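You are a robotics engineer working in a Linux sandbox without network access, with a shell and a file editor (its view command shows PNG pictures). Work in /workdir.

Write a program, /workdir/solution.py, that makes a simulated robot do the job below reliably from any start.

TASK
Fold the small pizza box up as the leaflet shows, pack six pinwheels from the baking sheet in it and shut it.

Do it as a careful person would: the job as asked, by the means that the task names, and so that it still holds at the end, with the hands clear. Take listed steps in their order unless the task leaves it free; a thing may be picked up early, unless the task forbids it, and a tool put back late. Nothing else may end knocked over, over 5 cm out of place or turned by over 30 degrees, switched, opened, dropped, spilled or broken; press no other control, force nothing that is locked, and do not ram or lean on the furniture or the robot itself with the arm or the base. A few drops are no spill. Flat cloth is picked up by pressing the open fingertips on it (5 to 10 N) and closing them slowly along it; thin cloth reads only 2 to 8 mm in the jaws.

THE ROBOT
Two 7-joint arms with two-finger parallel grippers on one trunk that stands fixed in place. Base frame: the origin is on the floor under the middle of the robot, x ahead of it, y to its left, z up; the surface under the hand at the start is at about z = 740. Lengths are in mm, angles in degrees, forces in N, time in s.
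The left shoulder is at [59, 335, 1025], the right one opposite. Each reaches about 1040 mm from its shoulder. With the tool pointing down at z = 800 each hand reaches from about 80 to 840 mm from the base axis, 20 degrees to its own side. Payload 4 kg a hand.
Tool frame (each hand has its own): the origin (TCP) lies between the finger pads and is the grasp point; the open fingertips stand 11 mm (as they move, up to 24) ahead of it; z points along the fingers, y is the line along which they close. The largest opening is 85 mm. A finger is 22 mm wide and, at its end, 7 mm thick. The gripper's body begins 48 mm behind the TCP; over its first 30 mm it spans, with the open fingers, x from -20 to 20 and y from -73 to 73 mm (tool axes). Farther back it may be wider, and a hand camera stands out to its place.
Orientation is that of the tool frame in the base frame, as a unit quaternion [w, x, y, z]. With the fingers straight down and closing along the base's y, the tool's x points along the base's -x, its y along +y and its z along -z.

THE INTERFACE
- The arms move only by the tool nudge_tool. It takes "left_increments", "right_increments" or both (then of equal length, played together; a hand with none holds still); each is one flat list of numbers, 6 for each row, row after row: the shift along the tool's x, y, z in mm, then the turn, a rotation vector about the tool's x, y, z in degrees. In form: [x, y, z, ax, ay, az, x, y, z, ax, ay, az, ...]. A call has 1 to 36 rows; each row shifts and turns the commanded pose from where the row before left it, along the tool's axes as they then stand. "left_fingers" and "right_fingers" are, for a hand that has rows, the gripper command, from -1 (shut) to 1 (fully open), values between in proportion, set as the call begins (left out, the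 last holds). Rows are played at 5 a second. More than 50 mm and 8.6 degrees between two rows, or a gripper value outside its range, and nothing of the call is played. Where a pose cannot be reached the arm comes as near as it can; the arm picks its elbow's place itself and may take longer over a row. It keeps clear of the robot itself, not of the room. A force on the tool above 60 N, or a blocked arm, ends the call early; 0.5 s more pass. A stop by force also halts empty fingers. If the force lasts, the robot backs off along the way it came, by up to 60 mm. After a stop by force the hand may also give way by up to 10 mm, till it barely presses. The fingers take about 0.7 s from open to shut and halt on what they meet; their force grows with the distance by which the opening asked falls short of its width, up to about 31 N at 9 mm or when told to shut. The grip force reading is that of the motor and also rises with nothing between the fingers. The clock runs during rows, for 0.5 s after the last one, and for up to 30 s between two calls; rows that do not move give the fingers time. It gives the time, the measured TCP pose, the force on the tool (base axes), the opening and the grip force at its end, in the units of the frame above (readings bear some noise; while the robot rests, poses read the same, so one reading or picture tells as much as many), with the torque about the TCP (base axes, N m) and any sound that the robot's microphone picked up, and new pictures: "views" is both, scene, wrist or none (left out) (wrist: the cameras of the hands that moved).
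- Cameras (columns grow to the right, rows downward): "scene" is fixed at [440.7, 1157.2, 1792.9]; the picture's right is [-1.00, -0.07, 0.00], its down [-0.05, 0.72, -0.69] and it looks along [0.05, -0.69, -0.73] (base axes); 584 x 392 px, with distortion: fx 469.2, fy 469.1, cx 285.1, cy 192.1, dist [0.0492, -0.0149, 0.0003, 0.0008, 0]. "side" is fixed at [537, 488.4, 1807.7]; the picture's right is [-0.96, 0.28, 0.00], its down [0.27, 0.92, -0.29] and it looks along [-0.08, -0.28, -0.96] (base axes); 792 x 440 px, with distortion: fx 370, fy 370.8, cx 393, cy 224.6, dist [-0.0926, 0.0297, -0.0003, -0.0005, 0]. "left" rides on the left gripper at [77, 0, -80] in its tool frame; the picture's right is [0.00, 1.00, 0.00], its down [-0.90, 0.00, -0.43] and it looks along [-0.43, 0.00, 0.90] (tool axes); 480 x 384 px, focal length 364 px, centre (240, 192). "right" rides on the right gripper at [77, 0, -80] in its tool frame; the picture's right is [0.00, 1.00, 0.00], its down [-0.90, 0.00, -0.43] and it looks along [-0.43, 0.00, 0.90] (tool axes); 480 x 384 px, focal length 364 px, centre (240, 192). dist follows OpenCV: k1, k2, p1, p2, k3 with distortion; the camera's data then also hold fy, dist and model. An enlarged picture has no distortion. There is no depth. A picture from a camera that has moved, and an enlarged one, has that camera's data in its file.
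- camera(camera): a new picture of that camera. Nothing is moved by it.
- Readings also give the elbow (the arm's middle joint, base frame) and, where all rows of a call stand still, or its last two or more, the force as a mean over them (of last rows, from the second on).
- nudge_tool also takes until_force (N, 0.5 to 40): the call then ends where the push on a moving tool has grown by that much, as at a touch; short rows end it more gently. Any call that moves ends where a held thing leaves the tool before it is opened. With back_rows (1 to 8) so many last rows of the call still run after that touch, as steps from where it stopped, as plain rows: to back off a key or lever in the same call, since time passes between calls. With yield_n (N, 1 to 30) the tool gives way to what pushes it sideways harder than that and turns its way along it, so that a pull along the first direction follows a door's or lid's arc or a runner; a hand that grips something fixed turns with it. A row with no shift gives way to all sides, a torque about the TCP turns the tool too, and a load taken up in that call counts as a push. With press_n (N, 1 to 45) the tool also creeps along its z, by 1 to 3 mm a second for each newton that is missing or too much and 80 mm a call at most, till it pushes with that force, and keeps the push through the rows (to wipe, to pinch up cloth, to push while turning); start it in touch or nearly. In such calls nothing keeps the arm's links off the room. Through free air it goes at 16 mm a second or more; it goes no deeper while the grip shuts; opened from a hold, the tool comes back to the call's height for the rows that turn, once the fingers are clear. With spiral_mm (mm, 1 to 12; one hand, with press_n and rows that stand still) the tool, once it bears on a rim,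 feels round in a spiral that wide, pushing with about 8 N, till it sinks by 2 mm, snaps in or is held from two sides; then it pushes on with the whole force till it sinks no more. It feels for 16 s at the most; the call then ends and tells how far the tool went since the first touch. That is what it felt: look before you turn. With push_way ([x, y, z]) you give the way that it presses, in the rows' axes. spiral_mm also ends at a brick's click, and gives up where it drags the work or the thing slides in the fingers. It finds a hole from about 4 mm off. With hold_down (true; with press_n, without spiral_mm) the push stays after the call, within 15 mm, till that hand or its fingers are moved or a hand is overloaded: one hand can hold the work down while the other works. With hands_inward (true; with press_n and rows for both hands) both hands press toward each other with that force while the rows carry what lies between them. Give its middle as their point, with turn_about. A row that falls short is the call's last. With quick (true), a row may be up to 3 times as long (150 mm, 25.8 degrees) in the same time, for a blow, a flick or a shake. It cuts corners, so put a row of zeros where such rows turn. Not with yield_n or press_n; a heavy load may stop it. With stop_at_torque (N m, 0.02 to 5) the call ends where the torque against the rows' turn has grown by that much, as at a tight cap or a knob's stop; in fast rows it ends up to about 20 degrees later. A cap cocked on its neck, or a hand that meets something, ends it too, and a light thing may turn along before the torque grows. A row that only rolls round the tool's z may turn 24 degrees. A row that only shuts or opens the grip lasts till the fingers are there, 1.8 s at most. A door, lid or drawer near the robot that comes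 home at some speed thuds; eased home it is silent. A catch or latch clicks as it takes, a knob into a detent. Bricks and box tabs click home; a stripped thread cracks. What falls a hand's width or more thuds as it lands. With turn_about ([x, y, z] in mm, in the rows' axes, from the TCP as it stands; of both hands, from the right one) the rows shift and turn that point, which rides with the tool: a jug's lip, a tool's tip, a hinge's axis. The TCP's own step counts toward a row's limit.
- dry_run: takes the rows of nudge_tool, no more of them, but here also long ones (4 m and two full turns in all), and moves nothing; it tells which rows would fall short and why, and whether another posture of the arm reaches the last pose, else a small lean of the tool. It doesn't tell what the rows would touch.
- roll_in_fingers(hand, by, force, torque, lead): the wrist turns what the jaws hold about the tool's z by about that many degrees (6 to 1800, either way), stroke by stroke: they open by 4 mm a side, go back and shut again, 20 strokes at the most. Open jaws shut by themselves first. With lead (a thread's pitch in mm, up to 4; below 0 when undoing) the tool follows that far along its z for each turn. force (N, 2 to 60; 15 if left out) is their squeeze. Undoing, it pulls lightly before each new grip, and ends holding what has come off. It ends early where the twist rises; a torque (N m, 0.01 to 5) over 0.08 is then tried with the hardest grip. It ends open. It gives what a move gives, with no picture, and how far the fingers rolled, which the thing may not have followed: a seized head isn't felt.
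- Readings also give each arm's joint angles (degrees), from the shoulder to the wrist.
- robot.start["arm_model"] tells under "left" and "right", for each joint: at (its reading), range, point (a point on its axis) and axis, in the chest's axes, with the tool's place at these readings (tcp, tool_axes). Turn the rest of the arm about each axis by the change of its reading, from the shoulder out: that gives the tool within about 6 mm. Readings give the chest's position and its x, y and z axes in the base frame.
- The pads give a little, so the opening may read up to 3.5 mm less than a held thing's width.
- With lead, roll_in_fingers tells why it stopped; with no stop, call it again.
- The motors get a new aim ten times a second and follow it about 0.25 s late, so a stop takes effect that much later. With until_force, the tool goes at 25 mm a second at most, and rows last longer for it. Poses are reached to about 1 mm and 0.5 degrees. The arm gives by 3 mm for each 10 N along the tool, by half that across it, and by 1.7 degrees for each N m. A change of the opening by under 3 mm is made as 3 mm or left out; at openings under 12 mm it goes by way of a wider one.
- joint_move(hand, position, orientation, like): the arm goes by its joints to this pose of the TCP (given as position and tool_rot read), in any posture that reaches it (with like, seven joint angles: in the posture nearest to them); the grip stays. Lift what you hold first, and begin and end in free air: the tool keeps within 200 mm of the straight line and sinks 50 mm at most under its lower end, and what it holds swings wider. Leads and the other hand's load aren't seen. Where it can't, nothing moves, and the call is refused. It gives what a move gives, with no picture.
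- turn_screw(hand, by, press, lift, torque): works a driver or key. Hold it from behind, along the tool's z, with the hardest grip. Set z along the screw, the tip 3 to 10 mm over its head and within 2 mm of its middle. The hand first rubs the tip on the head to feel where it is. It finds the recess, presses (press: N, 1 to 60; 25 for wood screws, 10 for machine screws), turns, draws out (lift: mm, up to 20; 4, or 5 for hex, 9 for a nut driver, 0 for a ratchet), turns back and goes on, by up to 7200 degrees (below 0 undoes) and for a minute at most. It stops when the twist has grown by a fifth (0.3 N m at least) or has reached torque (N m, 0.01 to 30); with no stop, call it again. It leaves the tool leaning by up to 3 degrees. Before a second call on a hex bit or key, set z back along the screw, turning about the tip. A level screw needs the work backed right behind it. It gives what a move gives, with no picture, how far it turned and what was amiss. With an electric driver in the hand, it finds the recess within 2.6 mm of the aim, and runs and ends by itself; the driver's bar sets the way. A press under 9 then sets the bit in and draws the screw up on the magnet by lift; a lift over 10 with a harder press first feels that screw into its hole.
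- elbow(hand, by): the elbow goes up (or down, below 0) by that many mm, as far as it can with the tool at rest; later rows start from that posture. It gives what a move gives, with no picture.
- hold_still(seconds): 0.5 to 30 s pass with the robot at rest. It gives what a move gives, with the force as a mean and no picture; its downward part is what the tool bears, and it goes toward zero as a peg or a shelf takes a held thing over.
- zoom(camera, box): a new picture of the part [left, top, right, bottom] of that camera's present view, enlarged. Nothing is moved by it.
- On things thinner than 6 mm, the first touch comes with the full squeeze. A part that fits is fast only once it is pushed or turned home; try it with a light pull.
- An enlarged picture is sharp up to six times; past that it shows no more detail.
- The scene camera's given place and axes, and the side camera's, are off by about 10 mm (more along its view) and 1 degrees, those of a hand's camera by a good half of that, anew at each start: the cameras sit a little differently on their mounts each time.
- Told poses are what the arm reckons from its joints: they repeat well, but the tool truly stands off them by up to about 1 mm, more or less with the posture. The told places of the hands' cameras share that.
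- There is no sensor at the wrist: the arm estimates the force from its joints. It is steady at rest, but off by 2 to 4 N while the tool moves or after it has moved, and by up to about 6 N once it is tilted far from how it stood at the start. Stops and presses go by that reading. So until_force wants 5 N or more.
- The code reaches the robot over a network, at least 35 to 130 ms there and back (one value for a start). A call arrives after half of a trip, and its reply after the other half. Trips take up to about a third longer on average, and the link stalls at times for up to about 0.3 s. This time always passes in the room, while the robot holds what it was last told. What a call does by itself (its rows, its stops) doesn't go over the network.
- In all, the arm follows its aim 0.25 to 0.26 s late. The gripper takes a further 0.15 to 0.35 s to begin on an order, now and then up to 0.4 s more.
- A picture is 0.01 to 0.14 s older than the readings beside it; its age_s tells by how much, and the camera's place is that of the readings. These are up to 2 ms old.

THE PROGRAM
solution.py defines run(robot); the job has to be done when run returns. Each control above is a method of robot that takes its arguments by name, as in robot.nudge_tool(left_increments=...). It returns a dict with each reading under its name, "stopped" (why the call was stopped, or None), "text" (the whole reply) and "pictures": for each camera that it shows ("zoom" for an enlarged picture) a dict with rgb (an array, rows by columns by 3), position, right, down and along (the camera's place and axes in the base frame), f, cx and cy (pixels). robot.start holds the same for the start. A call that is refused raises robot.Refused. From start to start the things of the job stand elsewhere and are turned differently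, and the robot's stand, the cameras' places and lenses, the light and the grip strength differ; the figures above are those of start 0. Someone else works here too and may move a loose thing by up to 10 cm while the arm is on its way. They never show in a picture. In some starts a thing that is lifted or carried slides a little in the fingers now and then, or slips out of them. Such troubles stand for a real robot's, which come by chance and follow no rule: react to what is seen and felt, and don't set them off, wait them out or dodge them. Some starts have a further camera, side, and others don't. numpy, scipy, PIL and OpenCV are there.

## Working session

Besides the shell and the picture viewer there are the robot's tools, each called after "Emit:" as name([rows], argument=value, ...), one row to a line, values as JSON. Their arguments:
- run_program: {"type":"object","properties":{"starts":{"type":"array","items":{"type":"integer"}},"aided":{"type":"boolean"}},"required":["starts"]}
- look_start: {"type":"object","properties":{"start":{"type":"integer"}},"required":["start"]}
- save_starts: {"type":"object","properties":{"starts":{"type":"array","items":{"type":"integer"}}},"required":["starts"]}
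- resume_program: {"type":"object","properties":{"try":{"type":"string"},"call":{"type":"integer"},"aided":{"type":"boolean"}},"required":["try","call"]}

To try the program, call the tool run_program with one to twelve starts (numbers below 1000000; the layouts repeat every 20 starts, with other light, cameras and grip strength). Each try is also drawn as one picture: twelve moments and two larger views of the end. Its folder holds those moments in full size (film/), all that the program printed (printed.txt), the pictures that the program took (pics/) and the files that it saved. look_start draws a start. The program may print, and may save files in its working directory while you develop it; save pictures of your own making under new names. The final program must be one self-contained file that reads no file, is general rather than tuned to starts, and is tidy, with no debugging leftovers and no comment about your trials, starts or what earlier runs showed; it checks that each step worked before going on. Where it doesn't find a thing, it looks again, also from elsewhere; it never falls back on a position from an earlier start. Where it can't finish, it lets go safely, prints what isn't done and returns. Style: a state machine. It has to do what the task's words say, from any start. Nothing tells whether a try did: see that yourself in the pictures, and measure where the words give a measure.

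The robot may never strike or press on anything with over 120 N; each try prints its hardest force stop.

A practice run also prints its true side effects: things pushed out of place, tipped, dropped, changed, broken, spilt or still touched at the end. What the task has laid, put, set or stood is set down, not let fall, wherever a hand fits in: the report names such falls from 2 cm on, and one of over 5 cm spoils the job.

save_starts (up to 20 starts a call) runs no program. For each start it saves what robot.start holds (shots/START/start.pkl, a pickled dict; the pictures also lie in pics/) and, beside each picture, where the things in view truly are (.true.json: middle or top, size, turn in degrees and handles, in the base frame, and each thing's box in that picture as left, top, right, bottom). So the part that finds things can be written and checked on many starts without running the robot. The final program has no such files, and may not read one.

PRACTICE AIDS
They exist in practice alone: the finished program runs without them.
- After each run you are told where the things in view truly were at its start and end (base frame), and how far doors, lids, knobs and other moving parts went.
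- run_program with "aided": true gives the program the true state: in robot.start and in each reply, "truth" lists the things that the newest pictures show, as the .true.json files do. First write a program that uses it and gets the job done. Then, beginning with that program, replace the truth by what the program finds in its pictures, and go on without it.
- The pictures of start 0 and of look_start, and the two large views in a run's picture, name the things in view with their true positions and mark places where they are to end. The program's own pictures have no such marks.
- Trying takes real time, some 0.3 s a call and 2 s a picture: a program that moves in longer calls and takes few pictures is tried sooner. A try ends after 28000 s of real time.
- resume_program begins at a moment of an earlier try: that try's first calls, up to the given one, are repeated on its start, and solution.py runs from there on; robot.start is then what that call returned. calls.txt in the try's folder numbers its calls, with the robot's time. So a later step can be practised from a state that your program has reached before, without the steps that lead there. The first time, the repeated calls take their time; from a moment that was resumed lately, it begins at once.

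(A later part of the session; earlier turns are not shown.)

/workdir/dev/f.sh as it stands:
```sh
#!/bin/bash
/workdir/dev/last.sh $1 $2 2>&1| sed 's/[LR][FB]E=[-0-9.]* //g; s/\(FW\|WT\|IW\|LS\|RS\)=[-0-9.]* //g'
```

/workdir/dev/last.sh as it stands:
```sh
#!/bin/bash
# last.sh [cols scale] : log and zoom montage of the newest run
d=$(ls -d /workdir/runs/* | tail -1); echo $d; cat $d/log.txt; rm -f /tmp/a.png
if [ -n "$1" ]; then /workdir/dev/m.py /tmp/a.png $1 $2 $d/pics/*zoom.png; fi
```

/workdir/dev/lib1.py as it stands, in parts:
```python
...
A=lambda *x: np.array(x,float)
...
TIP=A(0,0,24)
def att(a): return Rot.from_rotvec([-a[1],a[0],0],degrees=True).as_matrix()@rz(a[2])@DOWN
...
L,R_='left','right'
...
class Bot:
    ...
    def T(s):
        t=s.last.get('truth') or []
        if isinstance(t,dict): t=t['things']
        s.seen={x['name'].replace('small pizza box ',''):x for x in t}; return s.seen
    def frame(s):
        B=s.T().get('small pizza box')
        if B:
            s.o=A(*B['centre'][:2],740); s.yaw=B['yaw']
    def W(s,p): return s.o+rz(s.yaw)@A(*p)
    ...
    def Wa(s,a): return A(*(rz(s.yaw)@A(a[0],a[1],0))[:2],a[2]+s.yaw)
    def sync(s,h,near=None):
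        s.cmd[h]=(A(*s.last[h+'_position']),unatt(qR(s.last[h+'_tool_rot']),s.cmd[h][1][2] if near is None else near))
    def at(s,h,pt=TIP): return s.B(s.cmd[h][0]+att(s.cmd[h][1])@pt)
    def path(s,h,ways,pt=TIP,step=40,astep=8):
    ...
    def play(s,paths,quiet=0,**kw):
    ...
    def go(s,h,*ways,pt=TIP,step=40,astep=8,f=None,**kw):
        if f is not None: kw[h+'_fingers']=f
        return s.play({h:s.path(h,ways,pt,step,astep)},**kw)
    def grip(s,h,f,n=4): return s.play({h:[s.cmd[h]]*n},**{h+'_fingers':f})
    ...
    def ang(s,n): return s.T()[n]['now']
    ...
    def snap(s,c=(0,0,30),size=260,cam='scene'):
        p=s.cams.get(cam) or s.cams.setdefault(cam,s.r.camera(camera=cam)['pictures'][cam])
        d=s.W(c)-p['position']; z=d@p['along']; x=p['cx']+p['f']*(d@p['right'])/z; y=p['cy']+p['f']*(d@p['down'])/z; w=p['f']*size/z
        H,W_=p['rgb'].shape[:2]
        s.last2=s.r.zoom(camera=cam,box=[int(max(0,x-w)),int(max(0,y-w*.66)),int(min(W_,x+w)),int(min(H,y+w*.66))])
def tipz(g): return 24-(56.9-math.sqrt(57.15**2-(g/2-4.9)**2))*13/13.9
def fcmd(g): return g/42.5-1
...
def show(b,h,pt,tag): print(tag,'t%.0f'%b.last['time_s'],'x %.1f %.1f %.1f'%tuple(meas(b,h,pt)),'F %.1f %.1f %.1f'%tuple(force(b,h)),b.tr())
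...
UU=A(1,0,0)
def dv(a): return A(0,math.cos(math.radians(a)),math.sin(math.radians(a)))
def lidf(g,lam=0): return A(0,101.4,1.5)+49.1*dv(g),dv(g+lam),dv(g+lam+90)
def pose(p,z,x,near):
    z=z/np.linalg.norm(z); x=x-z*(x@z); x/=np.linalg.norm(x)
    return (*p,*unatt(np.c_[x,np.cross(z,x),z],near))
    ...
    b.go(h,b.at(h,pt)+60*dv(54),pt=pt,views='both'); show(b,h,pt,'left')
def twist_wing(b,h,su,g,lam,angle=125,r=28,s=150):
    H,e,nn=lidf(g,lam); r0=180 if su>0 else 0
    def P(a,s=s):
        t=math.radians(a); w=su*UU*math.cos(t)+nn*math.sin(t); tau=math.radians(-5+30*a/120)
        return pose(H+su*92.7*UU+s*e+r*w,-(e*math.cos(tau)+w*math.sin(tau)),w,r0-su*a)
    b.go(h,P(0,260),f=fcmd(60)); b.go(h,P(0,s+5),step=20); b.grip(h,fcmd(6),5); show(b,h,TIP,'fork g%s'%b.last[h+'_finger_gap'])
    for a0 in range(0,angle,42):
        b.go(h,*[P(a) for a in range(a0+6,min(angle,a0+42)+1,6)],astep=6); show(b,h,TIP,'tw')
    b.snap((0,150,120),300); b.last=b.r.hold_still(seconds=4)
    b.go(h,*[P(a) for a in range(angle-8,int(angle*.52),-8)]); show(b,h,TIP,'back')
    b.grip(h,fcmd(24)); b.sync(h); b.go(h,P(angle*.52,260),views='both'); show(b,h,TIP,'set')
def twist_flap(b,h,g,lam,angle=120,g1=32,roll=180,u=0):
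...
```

Emit:
resume_program(try="runs/034_start7", call=113, aided=true)

```text
start 7: the program crashed; ended at 335 s after 14 calls; force stops 0; side effects: pizzabox is still touched; picture: runs/037_start7/film.png
truly, at the start (base frame, mm): small pizza box middle [453.0, 176.0, 741.0], turned 0.0 degrees; pinwheel middle [374.0, -187.0, 755.0], turned 144.0 degrees; small pizza box inside top [453.0, 178.0, 743.0], turned 0.0 degrees; pinwheel middle [408.0, -294.0, 755.0], turned 133.0 degrees; pinwheel middle [480.0, -151.0, 755.0], turned -162.0 degrees; pinwheel middle [444.0, -222.0, 755.0], turned -23.0 degrees; pinwheel middle [338.0, -259.0, 755.0], turned -109.0 degrees; pinwheel middle [410.0, -116.0, 755.0], turned -106.0 degrees; small pizza box right front ear middle [574.0, 48.0, 741.0], turned to -0.0 degrees (shut 90.0, open 0.0); small pizza box right side middle [575.0, 176.0, 741.0], turned to 0.0 degrees (shut 90.0, open 0.0); small pizza box front wall middle [453.0, 50.0, 741.0], turned to -0.0 degrees (shut 90.0, open 0.0); small pizza box wall top middle [452.0, 22.0, 741.0], turned to -0.0 degrees (shut 90.0, open 0.0); small pizza box inner wall middle [452.0, -5.0, 741.0], turned to 0.0 degrees (shut 90.0, open 0.0); pizza box leaflet middle [775.0, 113.0, 873.0], turned -94.0 degrees; baking sheet middle [409.0, -205.0, 744.0], turned 153.0 degrees; box of yellow cornmeal middle [835.0, -330.0, 825.0], turned -100.0 degrees
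truly, at the end (base frame, mm): small pizza box middle [463.0, 176.0, 741.0], turned 0.0 degrees; small pizza box inside top [463.0, 178.0, 743.0], turned 0.0 degrees; pinwheel middle [408.0, -294.0, 755.0], turned 133.0 degrees; pinwheel middle [480.0, -151.0, 755.0], turned -162.0 degrees; pinwheel middle [444.0, -222.0, 755.0], turned -23.0 degrees; pinwheel middle [338.0, -259.0, 755.0], turned -109.0 degrees; pinwheel middle [410.0, -116.0, 755.0], turned -106.0 degrees; small pizza box inner wall middle [464.0, 81.0, 768.0], turned to 99.3 degrees (shut 90.0, open 0.0); small pizza box front wall middle [464.0, 74.0, 766.0], turned to 89.5 degrees (shut 90.0, open 0.0); small pizza box wall top middle [464.0, 78.0, 791.0], turned to 79.7 degrees (shut 90.0, open 0.0); small pizza box right side middle [560.0, 177.0, 766.0], turned to 88.8 degrees (shut 90.0, open 0.0); small pizza box left front ear middle [396.0, 77.0, 767.0], turned to 89.6 degrees (shut 90.0, open 0.0); small pizza box left side middle [366.0, 176.0, 766.0], turned to 88.8 degrees (shut 90.0, open 0.0); small pizza box right back ear middle [532.0, 276.0, 767.0], turned to 87.2 degrees (shut 90.0, open 0.0); small pizza box left back ear middle [393.0, 275.0, 767.0], turned to 86.8 degrees (shut 90.0, open 0.0); small pizza box back wall middle [462.0, 302.0, 741.0], turned to -0.0 degrees (shut 90.0, open 0.0)
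truly, parts that move: small pizza box right front ear turns from 90 (shut) to 0 (open) degrees: -0 at the start, -0 to -0 on the way, -0 at the end; small pizza box right side turns from 90 (shut) to 0 (open) degrees: 0 at the start, 0 to 88.8 on the way, 88.8 at the end; small pizza box front wall turns from 90 (shut) to 0 (open) degrees: -0 at the start, -0 to 89.5 on the way, 89.5 at the end; small pizza box wall top turns from 90 (shut) to 0 (open) degrees: -0 at the start, -0 to 79.7 on the way, 79.7 at the end; small pizza box inner wall turns from 90 (shut) to 0 (open) degrees: 0 at the start, 0 to 99.3 on the way, 99.3 at the end; small pizza box back wall turns from 90 (shut) to 0 (open) degrees: 0 at the start, 0 to 0 on the way, -0 at the end; small pizza box left front ear turns from 90 (shut) to 0 (open) degrees: 89.6 at the start, 89.6 to 89.6 on the way, 89.6 at the end; small pizza box left side turns from 90 (shut) to 0 (open) degrees: 88.8 at the start, 88.8 to 88.8 on the way, 88.8 at the end
Traceback (most recent call last):
  File "solution.py", line 253, in run
    g,lam=b.ang('back wall'),b.ang('lid')
                             ~~~~~^^^^^^^
  File "solution.py", line 107, in ang
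    def ang(s,n): return s.T()[n]['now']
                         ~~~~~^^^
KeyError: 'lid'
```

```bash
cd /workdir; dev/f.sh 3 0.6
```

```text
/workdir/runs/037_start7
holder t303 x 0.6 -19.3 3.0 F -5.1 -7.5 23.9 box 462,181,741 y0 t0 
press t313 x 0.9 383.6 0.1 F -1.4 8.6 6.2 box 462,181,741 y0 t0 
up t318 x 0.9 382.5 20.6 F 0.9 7.9 -1.6 box 462,181,741 y0 t0 LID=3.4 
lean t320 x 1.0 382.2 19.2 F -0.5 4.7 -2.2 box 462,181,741 y0 t0 LID=2.9 
in t322 x 1.1 381.1 24.4 F 0.4 12.0 -2.9 box 462,181,741 y0 t0 LID=3.9 
raised t326 x -2.0 100.0 274.4 F 0.6 2.4 -1.0 box 463,176,741 y0 t0 LID=8.5 
left t335 x -0.4 291.9 265.1 F -1.2 -0.1 -2.7 box 463,176,741 y0 t0 
```

```bash
cd /workdir
cat >> dev/lib1.py <<'E'
def pinch_fw(b,h,roll,u=0,z=20):
    b.go(h,(u,-98.3,90,0,0,roll),f=fcmd(36)); b.go(h,(u,-98.3,z+3,0,0,roll),step=15); b.grip(h,-1,5); show(b,h,TIP,'pinch g%s'%b.last[h+'_finger_gap'])
    return z+3
def tip_back(b,h=L,roll=180,T=88,slide=60):
    z=pinch_fw(b,h,roll)
    def P(t):
        return (*(A(0,101.4-slide*t/T,1.5-.8*min(1,t/10))-199.7*dv(-t)+(z-1.5)*dv(90-t)),0,t,roll)
    for t0 in range(0,T,22):
        b.go(h,*[P(t) for t in range(t0+2,t0+23,2)],step=10); show(b,h,TIP,'tilt %s'%b.last[h+'_joint angles'])
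    b.snap((0,100,100),300); b.last=b.r.hold_still(seconds=4)
    b.go(h,*[(*(A(*P(t)[:3])-A(0,slide*(1-t/T),0)),0,t,roll) for t in range(T-4,-1,-4)],step=16); show(b,h,TIP,'down')
    b.grip(h,fcmd(36)); b.sync(h); b.go(h,b.at(h)+A(0,0,90),views='both'); show(b,h,TIP,'up')
E
cat dev/lib1.py > solution.py; cat >> solution.py <<'E'
def run(robot):
    b=Bot(robot)
    b.go(R_,b.at(R_)+A(0,0,50),quiet=1); b.sync(R_); b.go(R_,(0,-20,110),(0,-330,160,0,-10,0))
    b.go(L,(0,0,140,0,0,180))
    tip_back(b); b.frame()
    b.go(L,(0,-60,330,0,0,180),(120,200,330,0,20,180),views='both')
    g,lam=b.ang('back wall'),b.T().get('lid',{'now':0})['now']
    if g<30: return
    b.go(R_,(0,-98,140,0,0,0)); pinch_fw(b,R_,0)
    twist_wing(b,L,1,g,lam,126); b.frame()
    twist_wing(b,L,-1,g,lam,126); b.frame()
    twist_flap(b,L,g,lam)
    b.snap((0,150,120),300)
E
```

```text
(no output)
```

Emit:
resume_program(try="runs/034_start7", call=113, aided=true)

```text
start 7: the program crashed; ended at 343 s after 17 calls; force stops 0; side effects: none; picture: runs/038_start7/film.png
truly, at the start (base frame, mm): small pizza box middle [453.0, 176.0, 741.0], turned 0.0 degrees; pinwheel middle [374.0, -187.0, 755.0], turned 144.0 degrees; small pizza box inside top [453.0, 178.0, 743.0], turned 0.0 degrees; pinwheel middle [408.0, -294.0, 755.0], turned 133.0 degrees; pinwheel middle [480.0, -151.0, 755.0], turned -162.0 degrees; pinwheel middle [444.0, -222.0, 755.0], turned -23.0 degrees; pinwheel middle [338.0, -259.0, 755.0], turned -109.0 degrees; pinwheel middle [410.0, -116.0, 755.0], turned -106.0 degrees; small pizza box right front ear middle [574.0, 48.0, 741.0], turned to -0.0 degrees (shut 90.0, open 0.0); small pizza box right side middle [575.0, 176.0,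 741.0], turned to 0.0 degrees (shut 90.0, open 0.0); small pizza box front wall middle [453.0, 50.0, 741.0], turned to -0.0 degrees (shut 90.0, open 0.0); small pizza box wall top middle [452.0, 22.0, 741.0], turned to -0.0 degrees (shut 90.0, open 0.0); small pizza box inner wall middle [452.0, -5.0, 741.0], turned to 0.0 degrees (shut 90.0, open 0.0); pizza box leaflet middle [775.0, 113.0, 873.0], turned -94.0 degrees; baking sheet middle [409.0, -205.0, 744.0], turned 153.0 degrees; box of yellow cornmeal middle [835.0, -330.0, 825.0], turned -100.0 degrees
truly, at the end (base frame, mm): small pizza box middle [460.0, 119.0, 741.0], turned 0.0 degrees; pinwheel middle [374.0, -187.0, 755.0], turned 144.0 degrees; small pizza box inside top [460.0, 121.0, 743.0], turned 0.0 degrees; pinwheel middle [408.0, -294.0, 755.0], turned 133.0 degrees; pinwheel middle [480.0, -151.0, 755.0], turned -162.0 degrees; pinwheel middle [444.0, -222.0, 755.0], turned -23.0 degrees; pinwheel middle [338.0, -259.0, 755.0], turned -109.0 degrees; pinwheel middle [410.0, -116.0, 755.0], turned -106.0 degrees; baking sheet middle [409.0, -205.0, 744.0], turned 153.0 degrees; small pizza box wall top middle [461.0, 21.0, 791.0], turned to 79.4 degrees (shut 90.0, open 0.0); small pizza box front wall middle [461.0, 18.0, 766.0], turned to 89.5 degrees (shut 90.0, open 0.0); small pizza box inner wall middle [461.0, 25.0, 768.0], turned to 99.6 degrees (shut 90.0, open 0.0); small pizza box right lid wing middle [571.0, 352.0, 813.0], turned to 0.1 degrees (shut 90.0, open 0.0); small pizza box lid flap middle [459.0, 452.0, 866.0], turned to 0.0 degrees (shut 90.0, open 0.0); small pizza box lid middle [459.0, 349.0, 811.0], turned to -1.5 degrees (shut 90.0, open 0.0); small pizza box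 right side middle [557.0, 120.0, 766.0], turned to 88.8 degrees (shut 90.0, open 0.0)
truly, parts that move: small pizza box right front ear turns from 90 (shut) to 0 (open) degrees: -0 at the start, -0 to 90 on the way, 89.6 at the end; small pizza box right side turns from 90 (shut) to 0 (open) degrees: 0 at the start, 0 to 88.8 on the way, 88.8 at the end; small pizza box front wall turns from 90 (shut) to 0 (open) degrees: -0 at the start, -0 to 90.5 on the way, 89.5 at the end; small pizza box wall top turns from 90 (shut) to 0 (open) degrees: -0 at the start, -0 to 80.5 on the way, 79.4 at the end; small pizza box inner wall turns from 90 (shut) to 0 (open) degrees: 0 at the start, 0 to 100.9 on the way, 99.6 at the end; small pizza box left side turns from 90 (shut) to 0 (open) degrees: 88.8 at the start, 88.8 to 88.8 on the way, 88.8 at the end; small pizza box right back ear turns from 90 (shut) to 0 (open) degrees: 87.3 at the start, 86.4 to 89.3 on the way, 86.4 at the end; small pizza box left back ear turns from 90 (shut) to 0 (open) degrees: 86.9 at the start, 86.1 to 89.3 on the way, 86.1 at the end
Traceback (most recent call last):
  File "solution.py", line 267, in run
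    g,lam=b.ang('back wall'),b.T().get('lid',{'now':0})['now']
          ~~~~~^^^^^^^^^^^^^
  File "solution.py", line 107, in ang
    def ang(s,n): return s.T()[n]['now']
                         ~~~~~^^^
KeyError: 'back wall'
```

```bash
cd /workdir; dev/f.sh 3 0.6
```

```text
/workdir/runs/038_start7
pinch g9.7 t315 x 1.5 -99.4 23.5 F 0.0 0.9 0.3 box 462,180,742 y0 t0 
tilt [5.0, 32.2, -16.1, 108.4, -20.5, 35.2, -2.4] t318 x 0.6 -91.6 95.8 F -1.0 -1.0 -0.8 box 461,174,782 y0 t20 BW=13.1 
tilt [-26.2, 35.0, -32.7, 111.7, -38.8, 43.4, 28.5] t321 x 1.0 -58.2 155.4 F -0.4 -1.7 -1.5 box 461,182,814 y0 t42 BW=36.5 LID=5.2 
tilt [-45.4, 47.8, -38.0, 109.2, -43.4, 58.1, 45.8] t324 x 0.5 -5.9 192.5 F -1.1 -2.0 -1.0 box 461,199,835 y0 t64 BW=61.3 
tilt [-54.7, 66.3, -37.9, 100.8, -41.6, 74.5, 53.6] t327 x 0.4 55.1 202.2 F -0.3 0.2 0.8 box 461,221,843 y0 t86 BW=86.2 
down t336 x 1.3 -159.1 24.2 F -0.3 0.7 0.4 box 461,120,742 y0 t0 
up t340 x 1.2 -159.8 114.2 F 0.5 0.4 0.4 box 460,119,741 y0 t0 
```

```bash
cd /workdir
python3 - <<'E'
s=open('dev/lib1.py').read()
i=s.index('def twist_wing'); j=s.index('def pinch_fw')
s=s[:i]+'''def twist_wing(b,h,su,g,angle=126,r=27,s=150,g1=40):
    r0=180 if su>0 else 0
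    def P(a,s=s,r=r,g=None,g0=g):
        H,e,nn=lidf(g or g0+(g1-g0)*min(1,a/40))
        t=math.radians(a); w=su*UU*math.cos(t)+nn*math.sin(t); tau=math.radians(45*a/120)
        return pose(H+su*92.7*UU+s*e+r*w,-(e*math.cos(tau)+w*math.sin(tau)),w,r0-su*a)
    x=P(0,250); b.go(h,(*x[:2],300,0,30,r0),x,f=fcmd(70)); b.go(h,P(0,s+5),step=20); b.grip(h,fcmd(6),5); show(b,h,TIP,'fork g%s %s'%(b.last[h+'_finger_gap'],b.last[h+'_joint angles']))
    for a0 in range(0,angle,42):
        b.go(h,*[P(a) for a in range(a0+6,min(angle,a0+42)+1,6)],astep=6); show(b,h,TIP,'tw')
    b.snap((0,200,100),260); b.last=b.r.hold_still(seconds=5)
    a1=int(angle*.55)
    b.go(h,*[P(a,g=g1+(g-g1)*(angle-a)/(angle-a1)) for a in range(angle-8,a1,-8)]); show(b,h,TIP,'back')
    b.grip(h,fcmd(20)); b.sync(h); x=P(a1,s+60,r+40,g); b.go(h,x,(*x[:2],300,0,30,x[5]),views='both'); show(b,h,TIP,'set')
def twist_flap(b,h,g,angle=120,roll=180,u=0):
    def P(a,g,r=11):
        H,e,nn=lidf(g); t=math.radians(a); w=e*math.cos(t)+nn*math.sin(t)
        return pose(H+u*UU+193*e+r*w,-w,UU if roll==180 else -UU,roll)
    x=P(10,g,80); b.go(h,(*x[:2],300,0,30,roll),x,f=fcmd(70)); b.go(h,P(10,g,16),step=20); b.grip(h,fcmd(6),5); show(b,h,TIP,'fork g%s'%b.last[h+'_finger_gap'])
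    G=lambda a: g+(24-g)*min(1,a/90)
    for a0 in range(0,angle,42):
        b.go(h,*[P(a,G(a)) for a in range(max(12,a0+6),min(angle,a0+42)+1,6)],astep=6); show(b,h,TIP,'tw %s'%b.last[h+'_joint angles'])
    b.snap((0,200,100),260); b.last=b.r.hold_still(seconds=5)
    a1=int(angle*.55)
    b.go(h,*[P(a,24+(g-24)*(angle-a)/(angle-a1)) for a in range(angle-8,a1,-8)]); show(b,h,TIP,'back')
    b.grip(h,fcmd(24)); b.sync(h); b.go(h,P(a1,g,110),views='both'); show(b,h,TIP,'set')
'''+s[j:]
open('dev/lib1.py','w').write(s)
E
cat dev/lib1.py > solution.py; cat >> solution.py <<'E'
def run(robot):
    b=Bot(robot); g=29
    b.go(R_,(0,-98,140,0,0,0)); pinch_fw(b,R_,0)
    twist_wing(b,L,1,g); b.frame()
    twist_wing(b,L,-1,g); b.frame()
    twist_flap(b,L,g)
    b.snap((0,200,100),260)
E
```

```text
(no output)
```

Emit:
resume_program(try="runs/038_start7", call=130, aided=true)

```text
start 7: the program ran to its end; ended at 438 s after 39 calls; force stops 0; side effects: pizzabox front is still touched; pizzabox inner is still touched; picture: runs/039_start7/film.png
truly, at the start (base frame, mm): small pizza box middle [453.0, 176.0, 741.0], turned 0.0 degrees; pinwheel middle [374.0, -187.0, 755.0], turned 144.0 degrees; small pizza box inside top [453.0, 178.0, 743.0], turned 0.0 degrees; pinwheel middle [408.0, -294.0, 755.0], turned 133.0 degrees; pinwheel middle [480.0, -151.0, 755.0], turned -162.0 degrees; pinwheel middle [444.0, -222.0, 755.0], turned -23.0 degrees; pinwheel middle [338.0, -259.0, 755.0], turned -109.0 degrees; pinwheel middle [410.0, -116.0, 755.0], turned -106.0 degrees; small pizza box right front ear middle [574.0, 48.0, 741.0], turned to -0.0 degrees (shut 90.0, open 0.0); small pizza box right side middle [575.0, 176.0,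 741.0], turned to 0.0 degrees (shut 90.0, open 0.0); small pizza box front wall middle [453.0, 50.0, 741.0], turned to -0.0 degrees (shut 90.0, open 0.0); small pizza box wall top middle [452.0, 22.0, 741.0], turned to -0.0 degrees (shut 90.0, open 0.0); small pizza box inner wall middle [452.0, -5.0, 741.0], turned to 0.0 degrees (shut 90.0, open 0.0); pizza box leaflet middle [775.0, 113.0, 873.0], turned -94.0 degrees; baking sheet middle [409.0, -205.0, 744.0], turned 153.0 degrees; box of yellow cornmeal middle [835.0, -330.0, 825.0], turned -100.0 degrees
truly, at the end (base frame, mm): small pizza box middle [461.0, 120.0, 742.0], turned 0.0 degrees; small pizza box inside top [461.0, 121.0, 743.0], turned 0.0 degrees; pinwheel middle [408.0, -294.0, 755.0], turned 133.0 degrees; pinwheel middle [444.0, -222.0, 755.0], turned -23.0 degrees; pinwheel middle [338.0, -259.0, 755.0], turned -109.0 degrees; pinwheel middle [410.0, -116.0, 755.0], turned -106.0 degrees; small pizza box wall top middle [460.0, 21.0, 791.0], turned to 79.6 degrees (shut 90.0, open 0.0); small pizza box inner wall middle [460.0, 24.0, 768.0], turned to 100.8 degrees (shut 90.0, open 0.0); small pizza box front wall middle [460.0, 18.0, 766.0], turned to 89.6 degrees (shut 90.0, open 0.0); small pizza box lid flap middle [461.0, 434.0, 875.0], turned to 66.6 degrees (shut 90.0, open 0.0); small pizza box left side middle [364.0, 120.0, 766.0], turned to 88.8 degrees (shut 90.0, open 0.0); small pizza box right side middle [558.0, 119.0, 766.0], turned to 88.8 degrees (shut 90.0, open 0.0); small pizza box lid middle [461.0, 350.0, 810.0], turned to -1.1 degrees (shut 90.0, open 0.0); small pizza box left lid wing middle [362.0, 344.0, 828.0], turned to 69.7 degrees (shut 90.0, open 0.0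); small pizza box right lid wing middle [560.0, 344.0, 827.0], turned to 67.7 degrees (shut 90.0, open 0.0); small pizza box left back ear middle [391.0, 220.0, 767.0], turned to 86.1 degrees (shut 90.0, open 0.0)
truly, parts that move: small pizza box right front ear turns from 90 (shut) to 0 (open) degrees: -0 at the start, -0 to 90 on the way, 89.6 at the end; small pizza box right side turns from 90 (shut) to 0 (open) degrees: 0 at the start, 0 to 88.8 on the way, 88.8 at the end; small pizza box front wall turns from 90 (shut) to 0 (open) degrees: -0 at the start, -0 to 90.5 on the way, 89.6 at the end; small pizza box wall top turns from 90 (shut) to 0 (open) degrees: -0 at the start, -0 to 80.5 on the way, 79.6 at the end; small pizza box inner wall turns from 90 (shut) to 0 (open) degrees: 0 at the start, 0 to 100.9 on the way, 100.8 at the end; small pizza box left side turns from 90 (shut) to 0 (open) degrees: 88.8 at the start, 88.8 to 88.8 on the way, 88.8 at the end; small pizza box right back ear turns from 90 (shut) to 0 (open) degrees: 87.3 at the start, 86.4 to 89.3 on the way, 86.4 at the end; small pizza box left back ear turns from 90 (shut) to 0 (open) degrees: 86.9 at the start, 86.1 to 89.3 on the way, 86.1 at the end
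```

```bash
cd /workdir; dev/f.sh 4 0.6
```

```text
/workdir/runs/039_start7
pinch g9.7 t350 x -1.0 -97.6 23.5 F -1.9 0.6 -0.8 box 460,120,742 y0 t0 BW=29.6 
fork g6.7 [-34.8, 65.6, 0.6, 62.5, -46.7, 95.2, 50.0] t357 x 120.0 281.2 101.5 F -0.8 0.3 -3.6 box 460,120,742 y0 t0 
tw t360 x 113.6 243.1 144.8 F 0.9 -0.7 -1.7 box 460,120,742 y0 t0 LID=2.3 RW=27.1 
tw t364 x 96.4 237.7 151.0 F 1.6 1.6 -0.5 box 460,120,742 y0 t0 LID=3.3 RW=74.1 
tw t367 x 77.7 240.8 147.7 F 4.5 2.5 -0.2 box 458,120,742 y1 t0 LID=2.6 RW=118.3 
back t377 x 101.7 263.1 120.3 F -1.2 -1.4 -1.0 box 461,120,742 y0 t0 RW=67.7 
set t380 x 116.6 297.4 300.4 F 1.4 -0.7 -3.2 box 461,120,742 y0 t0 BW=32 
fork g6.7 [-91.2, 103.3, -99.1, 102.8, 41.7, 87.6, 165.6] t389 x -119.5 280.8 100.5 F 0.0 0.4 -3.9 box 461,120,742 y0 t0 
tw t393 x -113.0 242.1 143.4 F -0.3 -1.8 -4.0 box 460,120,742 y0 t0 LID=2.7 LW=40.7 
tw t396 x -95.3 236.0 151.1 F -0.4 -1.9 -0.9 box 461,120,742 y0 t0 LID=5 LW=82.9 RW=67.7 
tw t400 x -76.3 239.7 147.3 F -1.7 0.9 1.2 box 461,119,742 y0 t0 LID=5.3 LW=124.8 RW=67.7 
back t409 x -101.8 263.3 121.3 F -0.9 0.6 -2.6 box 460,119,742 y0 t0 LID=-8.2 LW=69.4 
set t412 x -117.1 296.6 299.4 F -0.4 -0.7 -3.1 box 461,120,742 y0 t0 BW=32.7 
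fork g6.3 t420 x -0.3 324.9 129.3 F -0.1 0.6 -0.5 box 461,120,742 y0 t0 LID=-2.6 LW=69.7 RW=67.7 
tw [-59.4, 42.2, -47.3, 97.1, 10.9, 59.2, 12.7] t422 x 0.8 322.9 121.7 F -0.5 3.0 0.5 box 461,119,742 y0 t0 LW=69.7 RW=67.7 FL=31.7 
tw [-20.5, 29.5, -27.2, 110.2, 40.9, 52.2, -32.0] t424 x 0.3 319.7 113.3 F -0.3 4.8 2.6 box 461,119,742 y0 t0 LW=69.7 RW=67.7 FL=76.4 
tw [13.9, 45.4, -12.5, 109.5, 60.2, 73.5, -68.7] t427 x -0.5 314.7 107.6 F 0.4 6.7 3.3 box 460,119,742 y0 t0 BW=24.2 LW=69.7 RW=67.7 FL=114.3 
back t435 x 0.1 312.6 128.7 F -0.6 2.1 1.2 box 461,120,742 y0 t0 LW=69.7 RW=67.7 FL=70.3 
set t438 x -0.2 302.9 229.2 F -0.3 0.7 -2.2 box 461,120,742 y0 t0 LW=69.7 RW=67.7 FL=66.6 
```

View /tmp/a.png

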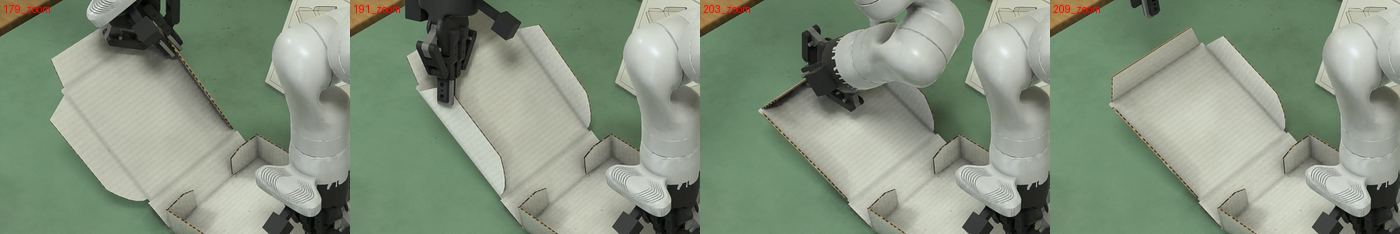

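```bash
cd /workdir
cat >> dev/lib1.py <<'E'
def corner(su,D,lu,lv,s,gap=60,out=0,back=0,th=55,wing=97):
    """pose (of TCP) with one finger on the lid's back and the other on the wing"""
    H,e,nn=lidf(min(D,90),max(0,D-90)); roll=180+th if su>0 else -th
    R=att((lu,lv,roll)); sy=np.sign(su*R[0,1])
    I=[R@A(x,-sy*gap/2,tipz(gap)) for x in(-11,11)]; O=[R@A(x,sy*gap/2,tipz(gap)) for x in(-11,11)]
    i=max(I,key=lambda p:p@nn); o=min(O,key=lambda p:su*p[0])
    p=H+s*e-(1.5+back)*nn-i; r=(p+o-H)@nn+back
    p[0]=su*(94.2-r*math.sin(math.radians(wing-90))+out)-o[0]
    return (*p,lu,lv,roll)
Z0=A(0,0,0)
def both(b,ws,step=10,astep=5,**kw):
    P={L:[],R_:[]}; keep=dict(b.cmd)
    for wl,wr in ws:
        for k in range(1,30):
            pl,pr=b.path(L,[wl],Z0,step,astep),b.path(R_,[wr],Z0,step,astep); n=max(len(pl),len(pr)); break
        for h,w in((L,wl),(R_,wr)):
            p0,a0=b.cmd[h]; p1,a1=b.W(w[:3]),b.Wa(w[3:])
            P[h]+=[(p0+(p1-p0)*k/n,a0+(a1-a0)*k/n) for k in range(1,n+1)]; b.cmd[h]=(p1,a1)
    b.cmd=keep; return b.play(P,**kw)
def flap_v(lam,lean,gap=60,fl=104,out=0,up=0):
    H,e,nn=lidf(90,lam); R=att((0,-lean,0)); I=R@A(0,gap/2,tipz(gap)); O=R@A(0,-gap/2,tipz(gap))
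    t=math.radians(fl); w=e*math.cos(t)+nn*math.sin(t); m=e*math.sin(t)-nn*math.cos(t); C=H+193*e
    M=np.array([nn[1:],m[1:]]); y=np.linalg.solve(M,[(H-I)@nn-1.5-up,(C-O)@m+1.5+out])
    return (0,*y,0,-lean,0)
E
cat dev/lib1.py > solution.py; cat >> solution.py <<'E'
def run(robot):
    b=Bot(robot); g=29
    x=corner(1,g,0,55,250,out=30,back=32)
    b.go(L,(100,330,300,0,20,200),(*x[:2],260,*x[3:]),x,pt=Z0,f=fcmd(60))
    b.go(L,corner(1,g,0,55,158,out=30,back=32),pt=Z0,step=20); show(b,L,TIP,'under')
    b.go(L,*[corner(1,D,8*(D-30)/70,min(55,90-D+(D-30)*.28),158,out=22) for D in range(30,103,4)],pt=Z0,step=15); show(b,L,TIP,'raised'); b.snap((0,100,100),260)
    b.grip(R_,fcmd(40)); b.sync(R_); b.go(R_,(0,-98,100))
    x=corner(-1,102,-8,-14,250,out=25,back=12)
    b.go(R_,(-120,-60,260,-8,-14,-55),x,pt=Z0,f=fcmd(60)); b.go(R_,corner(-1,102,-8,-14,158,out=25,back=12),pt=Z0,step=20); show(b,R_,TIP,'R in')
    def C(D,out=0):
        k=(D-102)/40; s=158-30*min(k,1)
        return corner(1,D,8,8-8*min(k,1),s,out=out),corner(-1,D,-8,-14-10*min(k,1),s,out=out)
    both(b,[C(102,22),C(102)],step=5); show(b,L,TIP,'wings'); b.snap((0,100,100),260)
    for D0 in (102,114,126,138):
        both(b,[C(D) for D in range(D0+3,D0+13,3)]); show(b,L,TIP,'D%d'%(D0+12))
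    b.snap((0,100,100),260)
    both(b,[C(150,12)]); show(b,L,TIP,'out')
    l,r=C(150,12); both(b,[((*(A(*l[:3])+A(0,30,100)),*l[3:]),(*(A(*r[:3])+A(0,30,100)),*r[3:]))],step=20,views='both'); show(b,L,TIP,'off'); b.snap((0,100,100),260)
E
```

```text
(no output)
```

Emit:
resume_program(try="runs/039_start7", call=169, aided=true)

```text
start 7: the program ran to its end; ended at 470 s after 19 calls; force stops 0; side effects: pizzabox is still touched; picture: runs/040_start7/film.png
truly, at the start (base frame, mm): small pizza box middle [453.0, 176.0, 741.0], turned 0.0 degrees; pinwheel middle [374.0, -187.0, 755.0], turned 144.0 degrees; small pizza box inside top [453.0, 178.0, 743.0], turned 0.0 degrees; pinwheel middle [408.0, -294.0, 755.0], turned 133.0 degrees; pinwheel middle [480.0, -151.0, 755.0], turned -162.0 degrees; pinwheel middle [444.0, -222.0, 755.0], turned -23.0 degrees; pinwheel middle [338.0, -259.0, 755.0], turned -109.0 degrees; pinwheel middle [410.0, -116.0, 755.0], turned -106.0 degrees; small pizza box right front ear middle [574.0, 48.0, 741.0], turned to -0.0 degrees (shut 90.0, open 0.0); small pizza box right side middle [575.0, 176.0, 741.0], turned to 0.0 degrees (shut 90.0, open 0.0); small pizza box front wall middle [453.0, 50.0, 741.0], turned to -0.0 degrees (shut 90.0, open 0.0); small pizza box wall top middle [452.0, 22.0, 741.0], turned to -0.0 degrees (shut 90.0, open 0.0); small pizza box inner wall middle [452.0, -5.0, 741.0], turned to 0.0 degrees (shut 90.0, open 0.0); pizza box leaflet middle [775.0, 113.0, 873.0], turned -94.0 degrees; baking sheet middle [409.0, -205.0, 744.0], turned 153.0 degrees; box of yellow cornmeal middle [835.0, -330.0, 825.0], turned -100.0 degrees
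truly, at the end (base frame, mm): small pizza box middle [274.0, -71.0, 746.0], turned -47.0 degrees; pinwheel middle [359.0, -238.0, 755.0], turned 176.0 degrees; small pizza box inside top [275.0, -70.0, 748.0], turned -47.0 degrees; pinwheel middle [464.0, -162.0, 755.0], turned -157.0 degrees; pinwheel middle [433.0, -237.0, 755.0], turned -18.0 degrees; pinwheel middle [331.0, -281.0, 755.0], turned -105.0 degrees; pinwheel middle [343.0, -197.0, 755.0], turned -51.0 degrees; small pizza box lid flap middle [484.0, 136.0, 904.0], turned to 72.2 degrees (shut 90.0, open 0.0); small pizza box left lid wing middle [359.0, 151.0, 841.0], turned to 67.9 degrees (shut 90.0, open 0.0); small pizza box lid middle [433.0, 83.0, 830.0], turned to -0.6 degrees (shut 90.0, open 0.0); small pizza box right lid wing middle [494.0, 6.0, 851.0], turned to 67.8 degrees (shut 90.0, open 0.0); small pizza box left back ear middle [299.0, 49.0, 768.0], turned to 86.7 degrees (shut 90.0, open 0.0); small pizza box back wall middle [363.0, 13.0, 761.0], turned to 35.3 degrees (shut 90.0, open 0.0); small pizza box right back ear middle [393.0, -53.0, 775.0], turned to 87.1 degrees (shut 90.0, open 0.0); pizza box leaflet middle [775.0, 113.0, 873.0], turned -94.0 degrees; small pizza box left side middle [207.0, 1.0, 766.0], turned to 88.8 degrees (shut 90.0, open 0.0)
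truly, parts that move: small pizza box right front ear turns from 90 (shut) to 0 (open) degrees: -0 at the start, -0 to -0 on the way, -0 at the end; small pizza box right side turns from 90 (shut) to 0 (open) degrees: 0 at the start, 0 to 88.8 on the way, 88.8 at the end; small pizza box front wall turns from 90 (shut) to 0 (open) degrees: -0 at the start, -0 to 89.8 on the way, 89.5 at the end; small pizza box wall top turns from 90 (shut) to 0 (open) degrees: -0 at the start, -0 to 79.7 on the way, 79.5 at the end; small pizza box inner wall turns from 90 (shut) to 0 (open) degrees: 0 at the start, 0 to 100.8 on the way, 99.5 at the end; small pizza box right lid wing turns from 90 (shut) to 0 (open) degrees: 0.1 at the start, 0.1 to 118.7 on the way, 67.8 at the end; small pizza box lid flap turns from 90 (shut) to 0 (open) degrees: 0 at the start, 0 to 141.1 on the way, 72.2 at the end; small pizza box lid turns from 90 (shut) to 0 (open) degrees: -1.5 at the start, -8.2 to 10.4 on the way, -0.6 at the end
```

```bash
cd /workdir; dev/f.sh 4 0.6
```

```text
/workdir/runs/040_start7
under t443 x 102.4 289.5 77.5 F -0.3 0.0 -3.3 box 461,120,742 y0 t0 RW=67.7 FL=66.6 
raised t451 x 93.4 61.6 198.8 F -0.5 1.0 -2.1 box 461,119,742 y0 t0 LID=10.3 RW=67.7 FL=66.5 
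R in t459 x -96.9 75.8 196.5 F -1.3 1.8 2.6 box 422,37,743 y-20 t1 BW=65.8 LID=5.6 LW=69.7 RW=67.7 FL=141.1 
wings t461 x 71.6 61.0 197.6 F 1.1 0.3 -1.3 box 387,27,748 y-30 t4 BW=62.7 LID=3.4 LW=67.9 RW=67.8 FL=73 
D114 t462 x 72.0 33.8 179.3 F -1.7 0.1 -1.1 box 360,3,747 y-34 t2 BW=61.3 LID=3.5 LW=67.9 RW=67.8 FL=72.8 
D126 t464 x 72.3 11.9 156.8 F 0.4 0.8 0.6 box 336,-26,748 y-38 t3 BW=56.4 LID=2.6 LW=67.9 RW=67.8 FL=72.4 
D138 t465 x 72.6 -3.0 130.8 F 1.1 2.0 -1.2 box 299,-54,746 y-44 t3 BW=44.7 LW=67.9 RW=67.8 FL=72.4 
D150 t467 x 73.7 -17.0 107.7 F 1.1 3.4 0.1 box 274,-71,746 y-47 t3 BW=38.1 LW=67.9 RW=67.8 FL=72.3 
out t468 x 85.4 -17.3 107.4 F -0.5 1.5 0.8 box 274,-71,746 y-47 t3 BW=35.3 LW=67.9 RW=67.8 FL=72.2 
off t470 x 85.2 14.7 207.8 F -0.5 0.2 -1.5 box 274,-71,746 y-47 t3 BW=35.3 LW=67.9 RW=67.8 FL=72.2 
```

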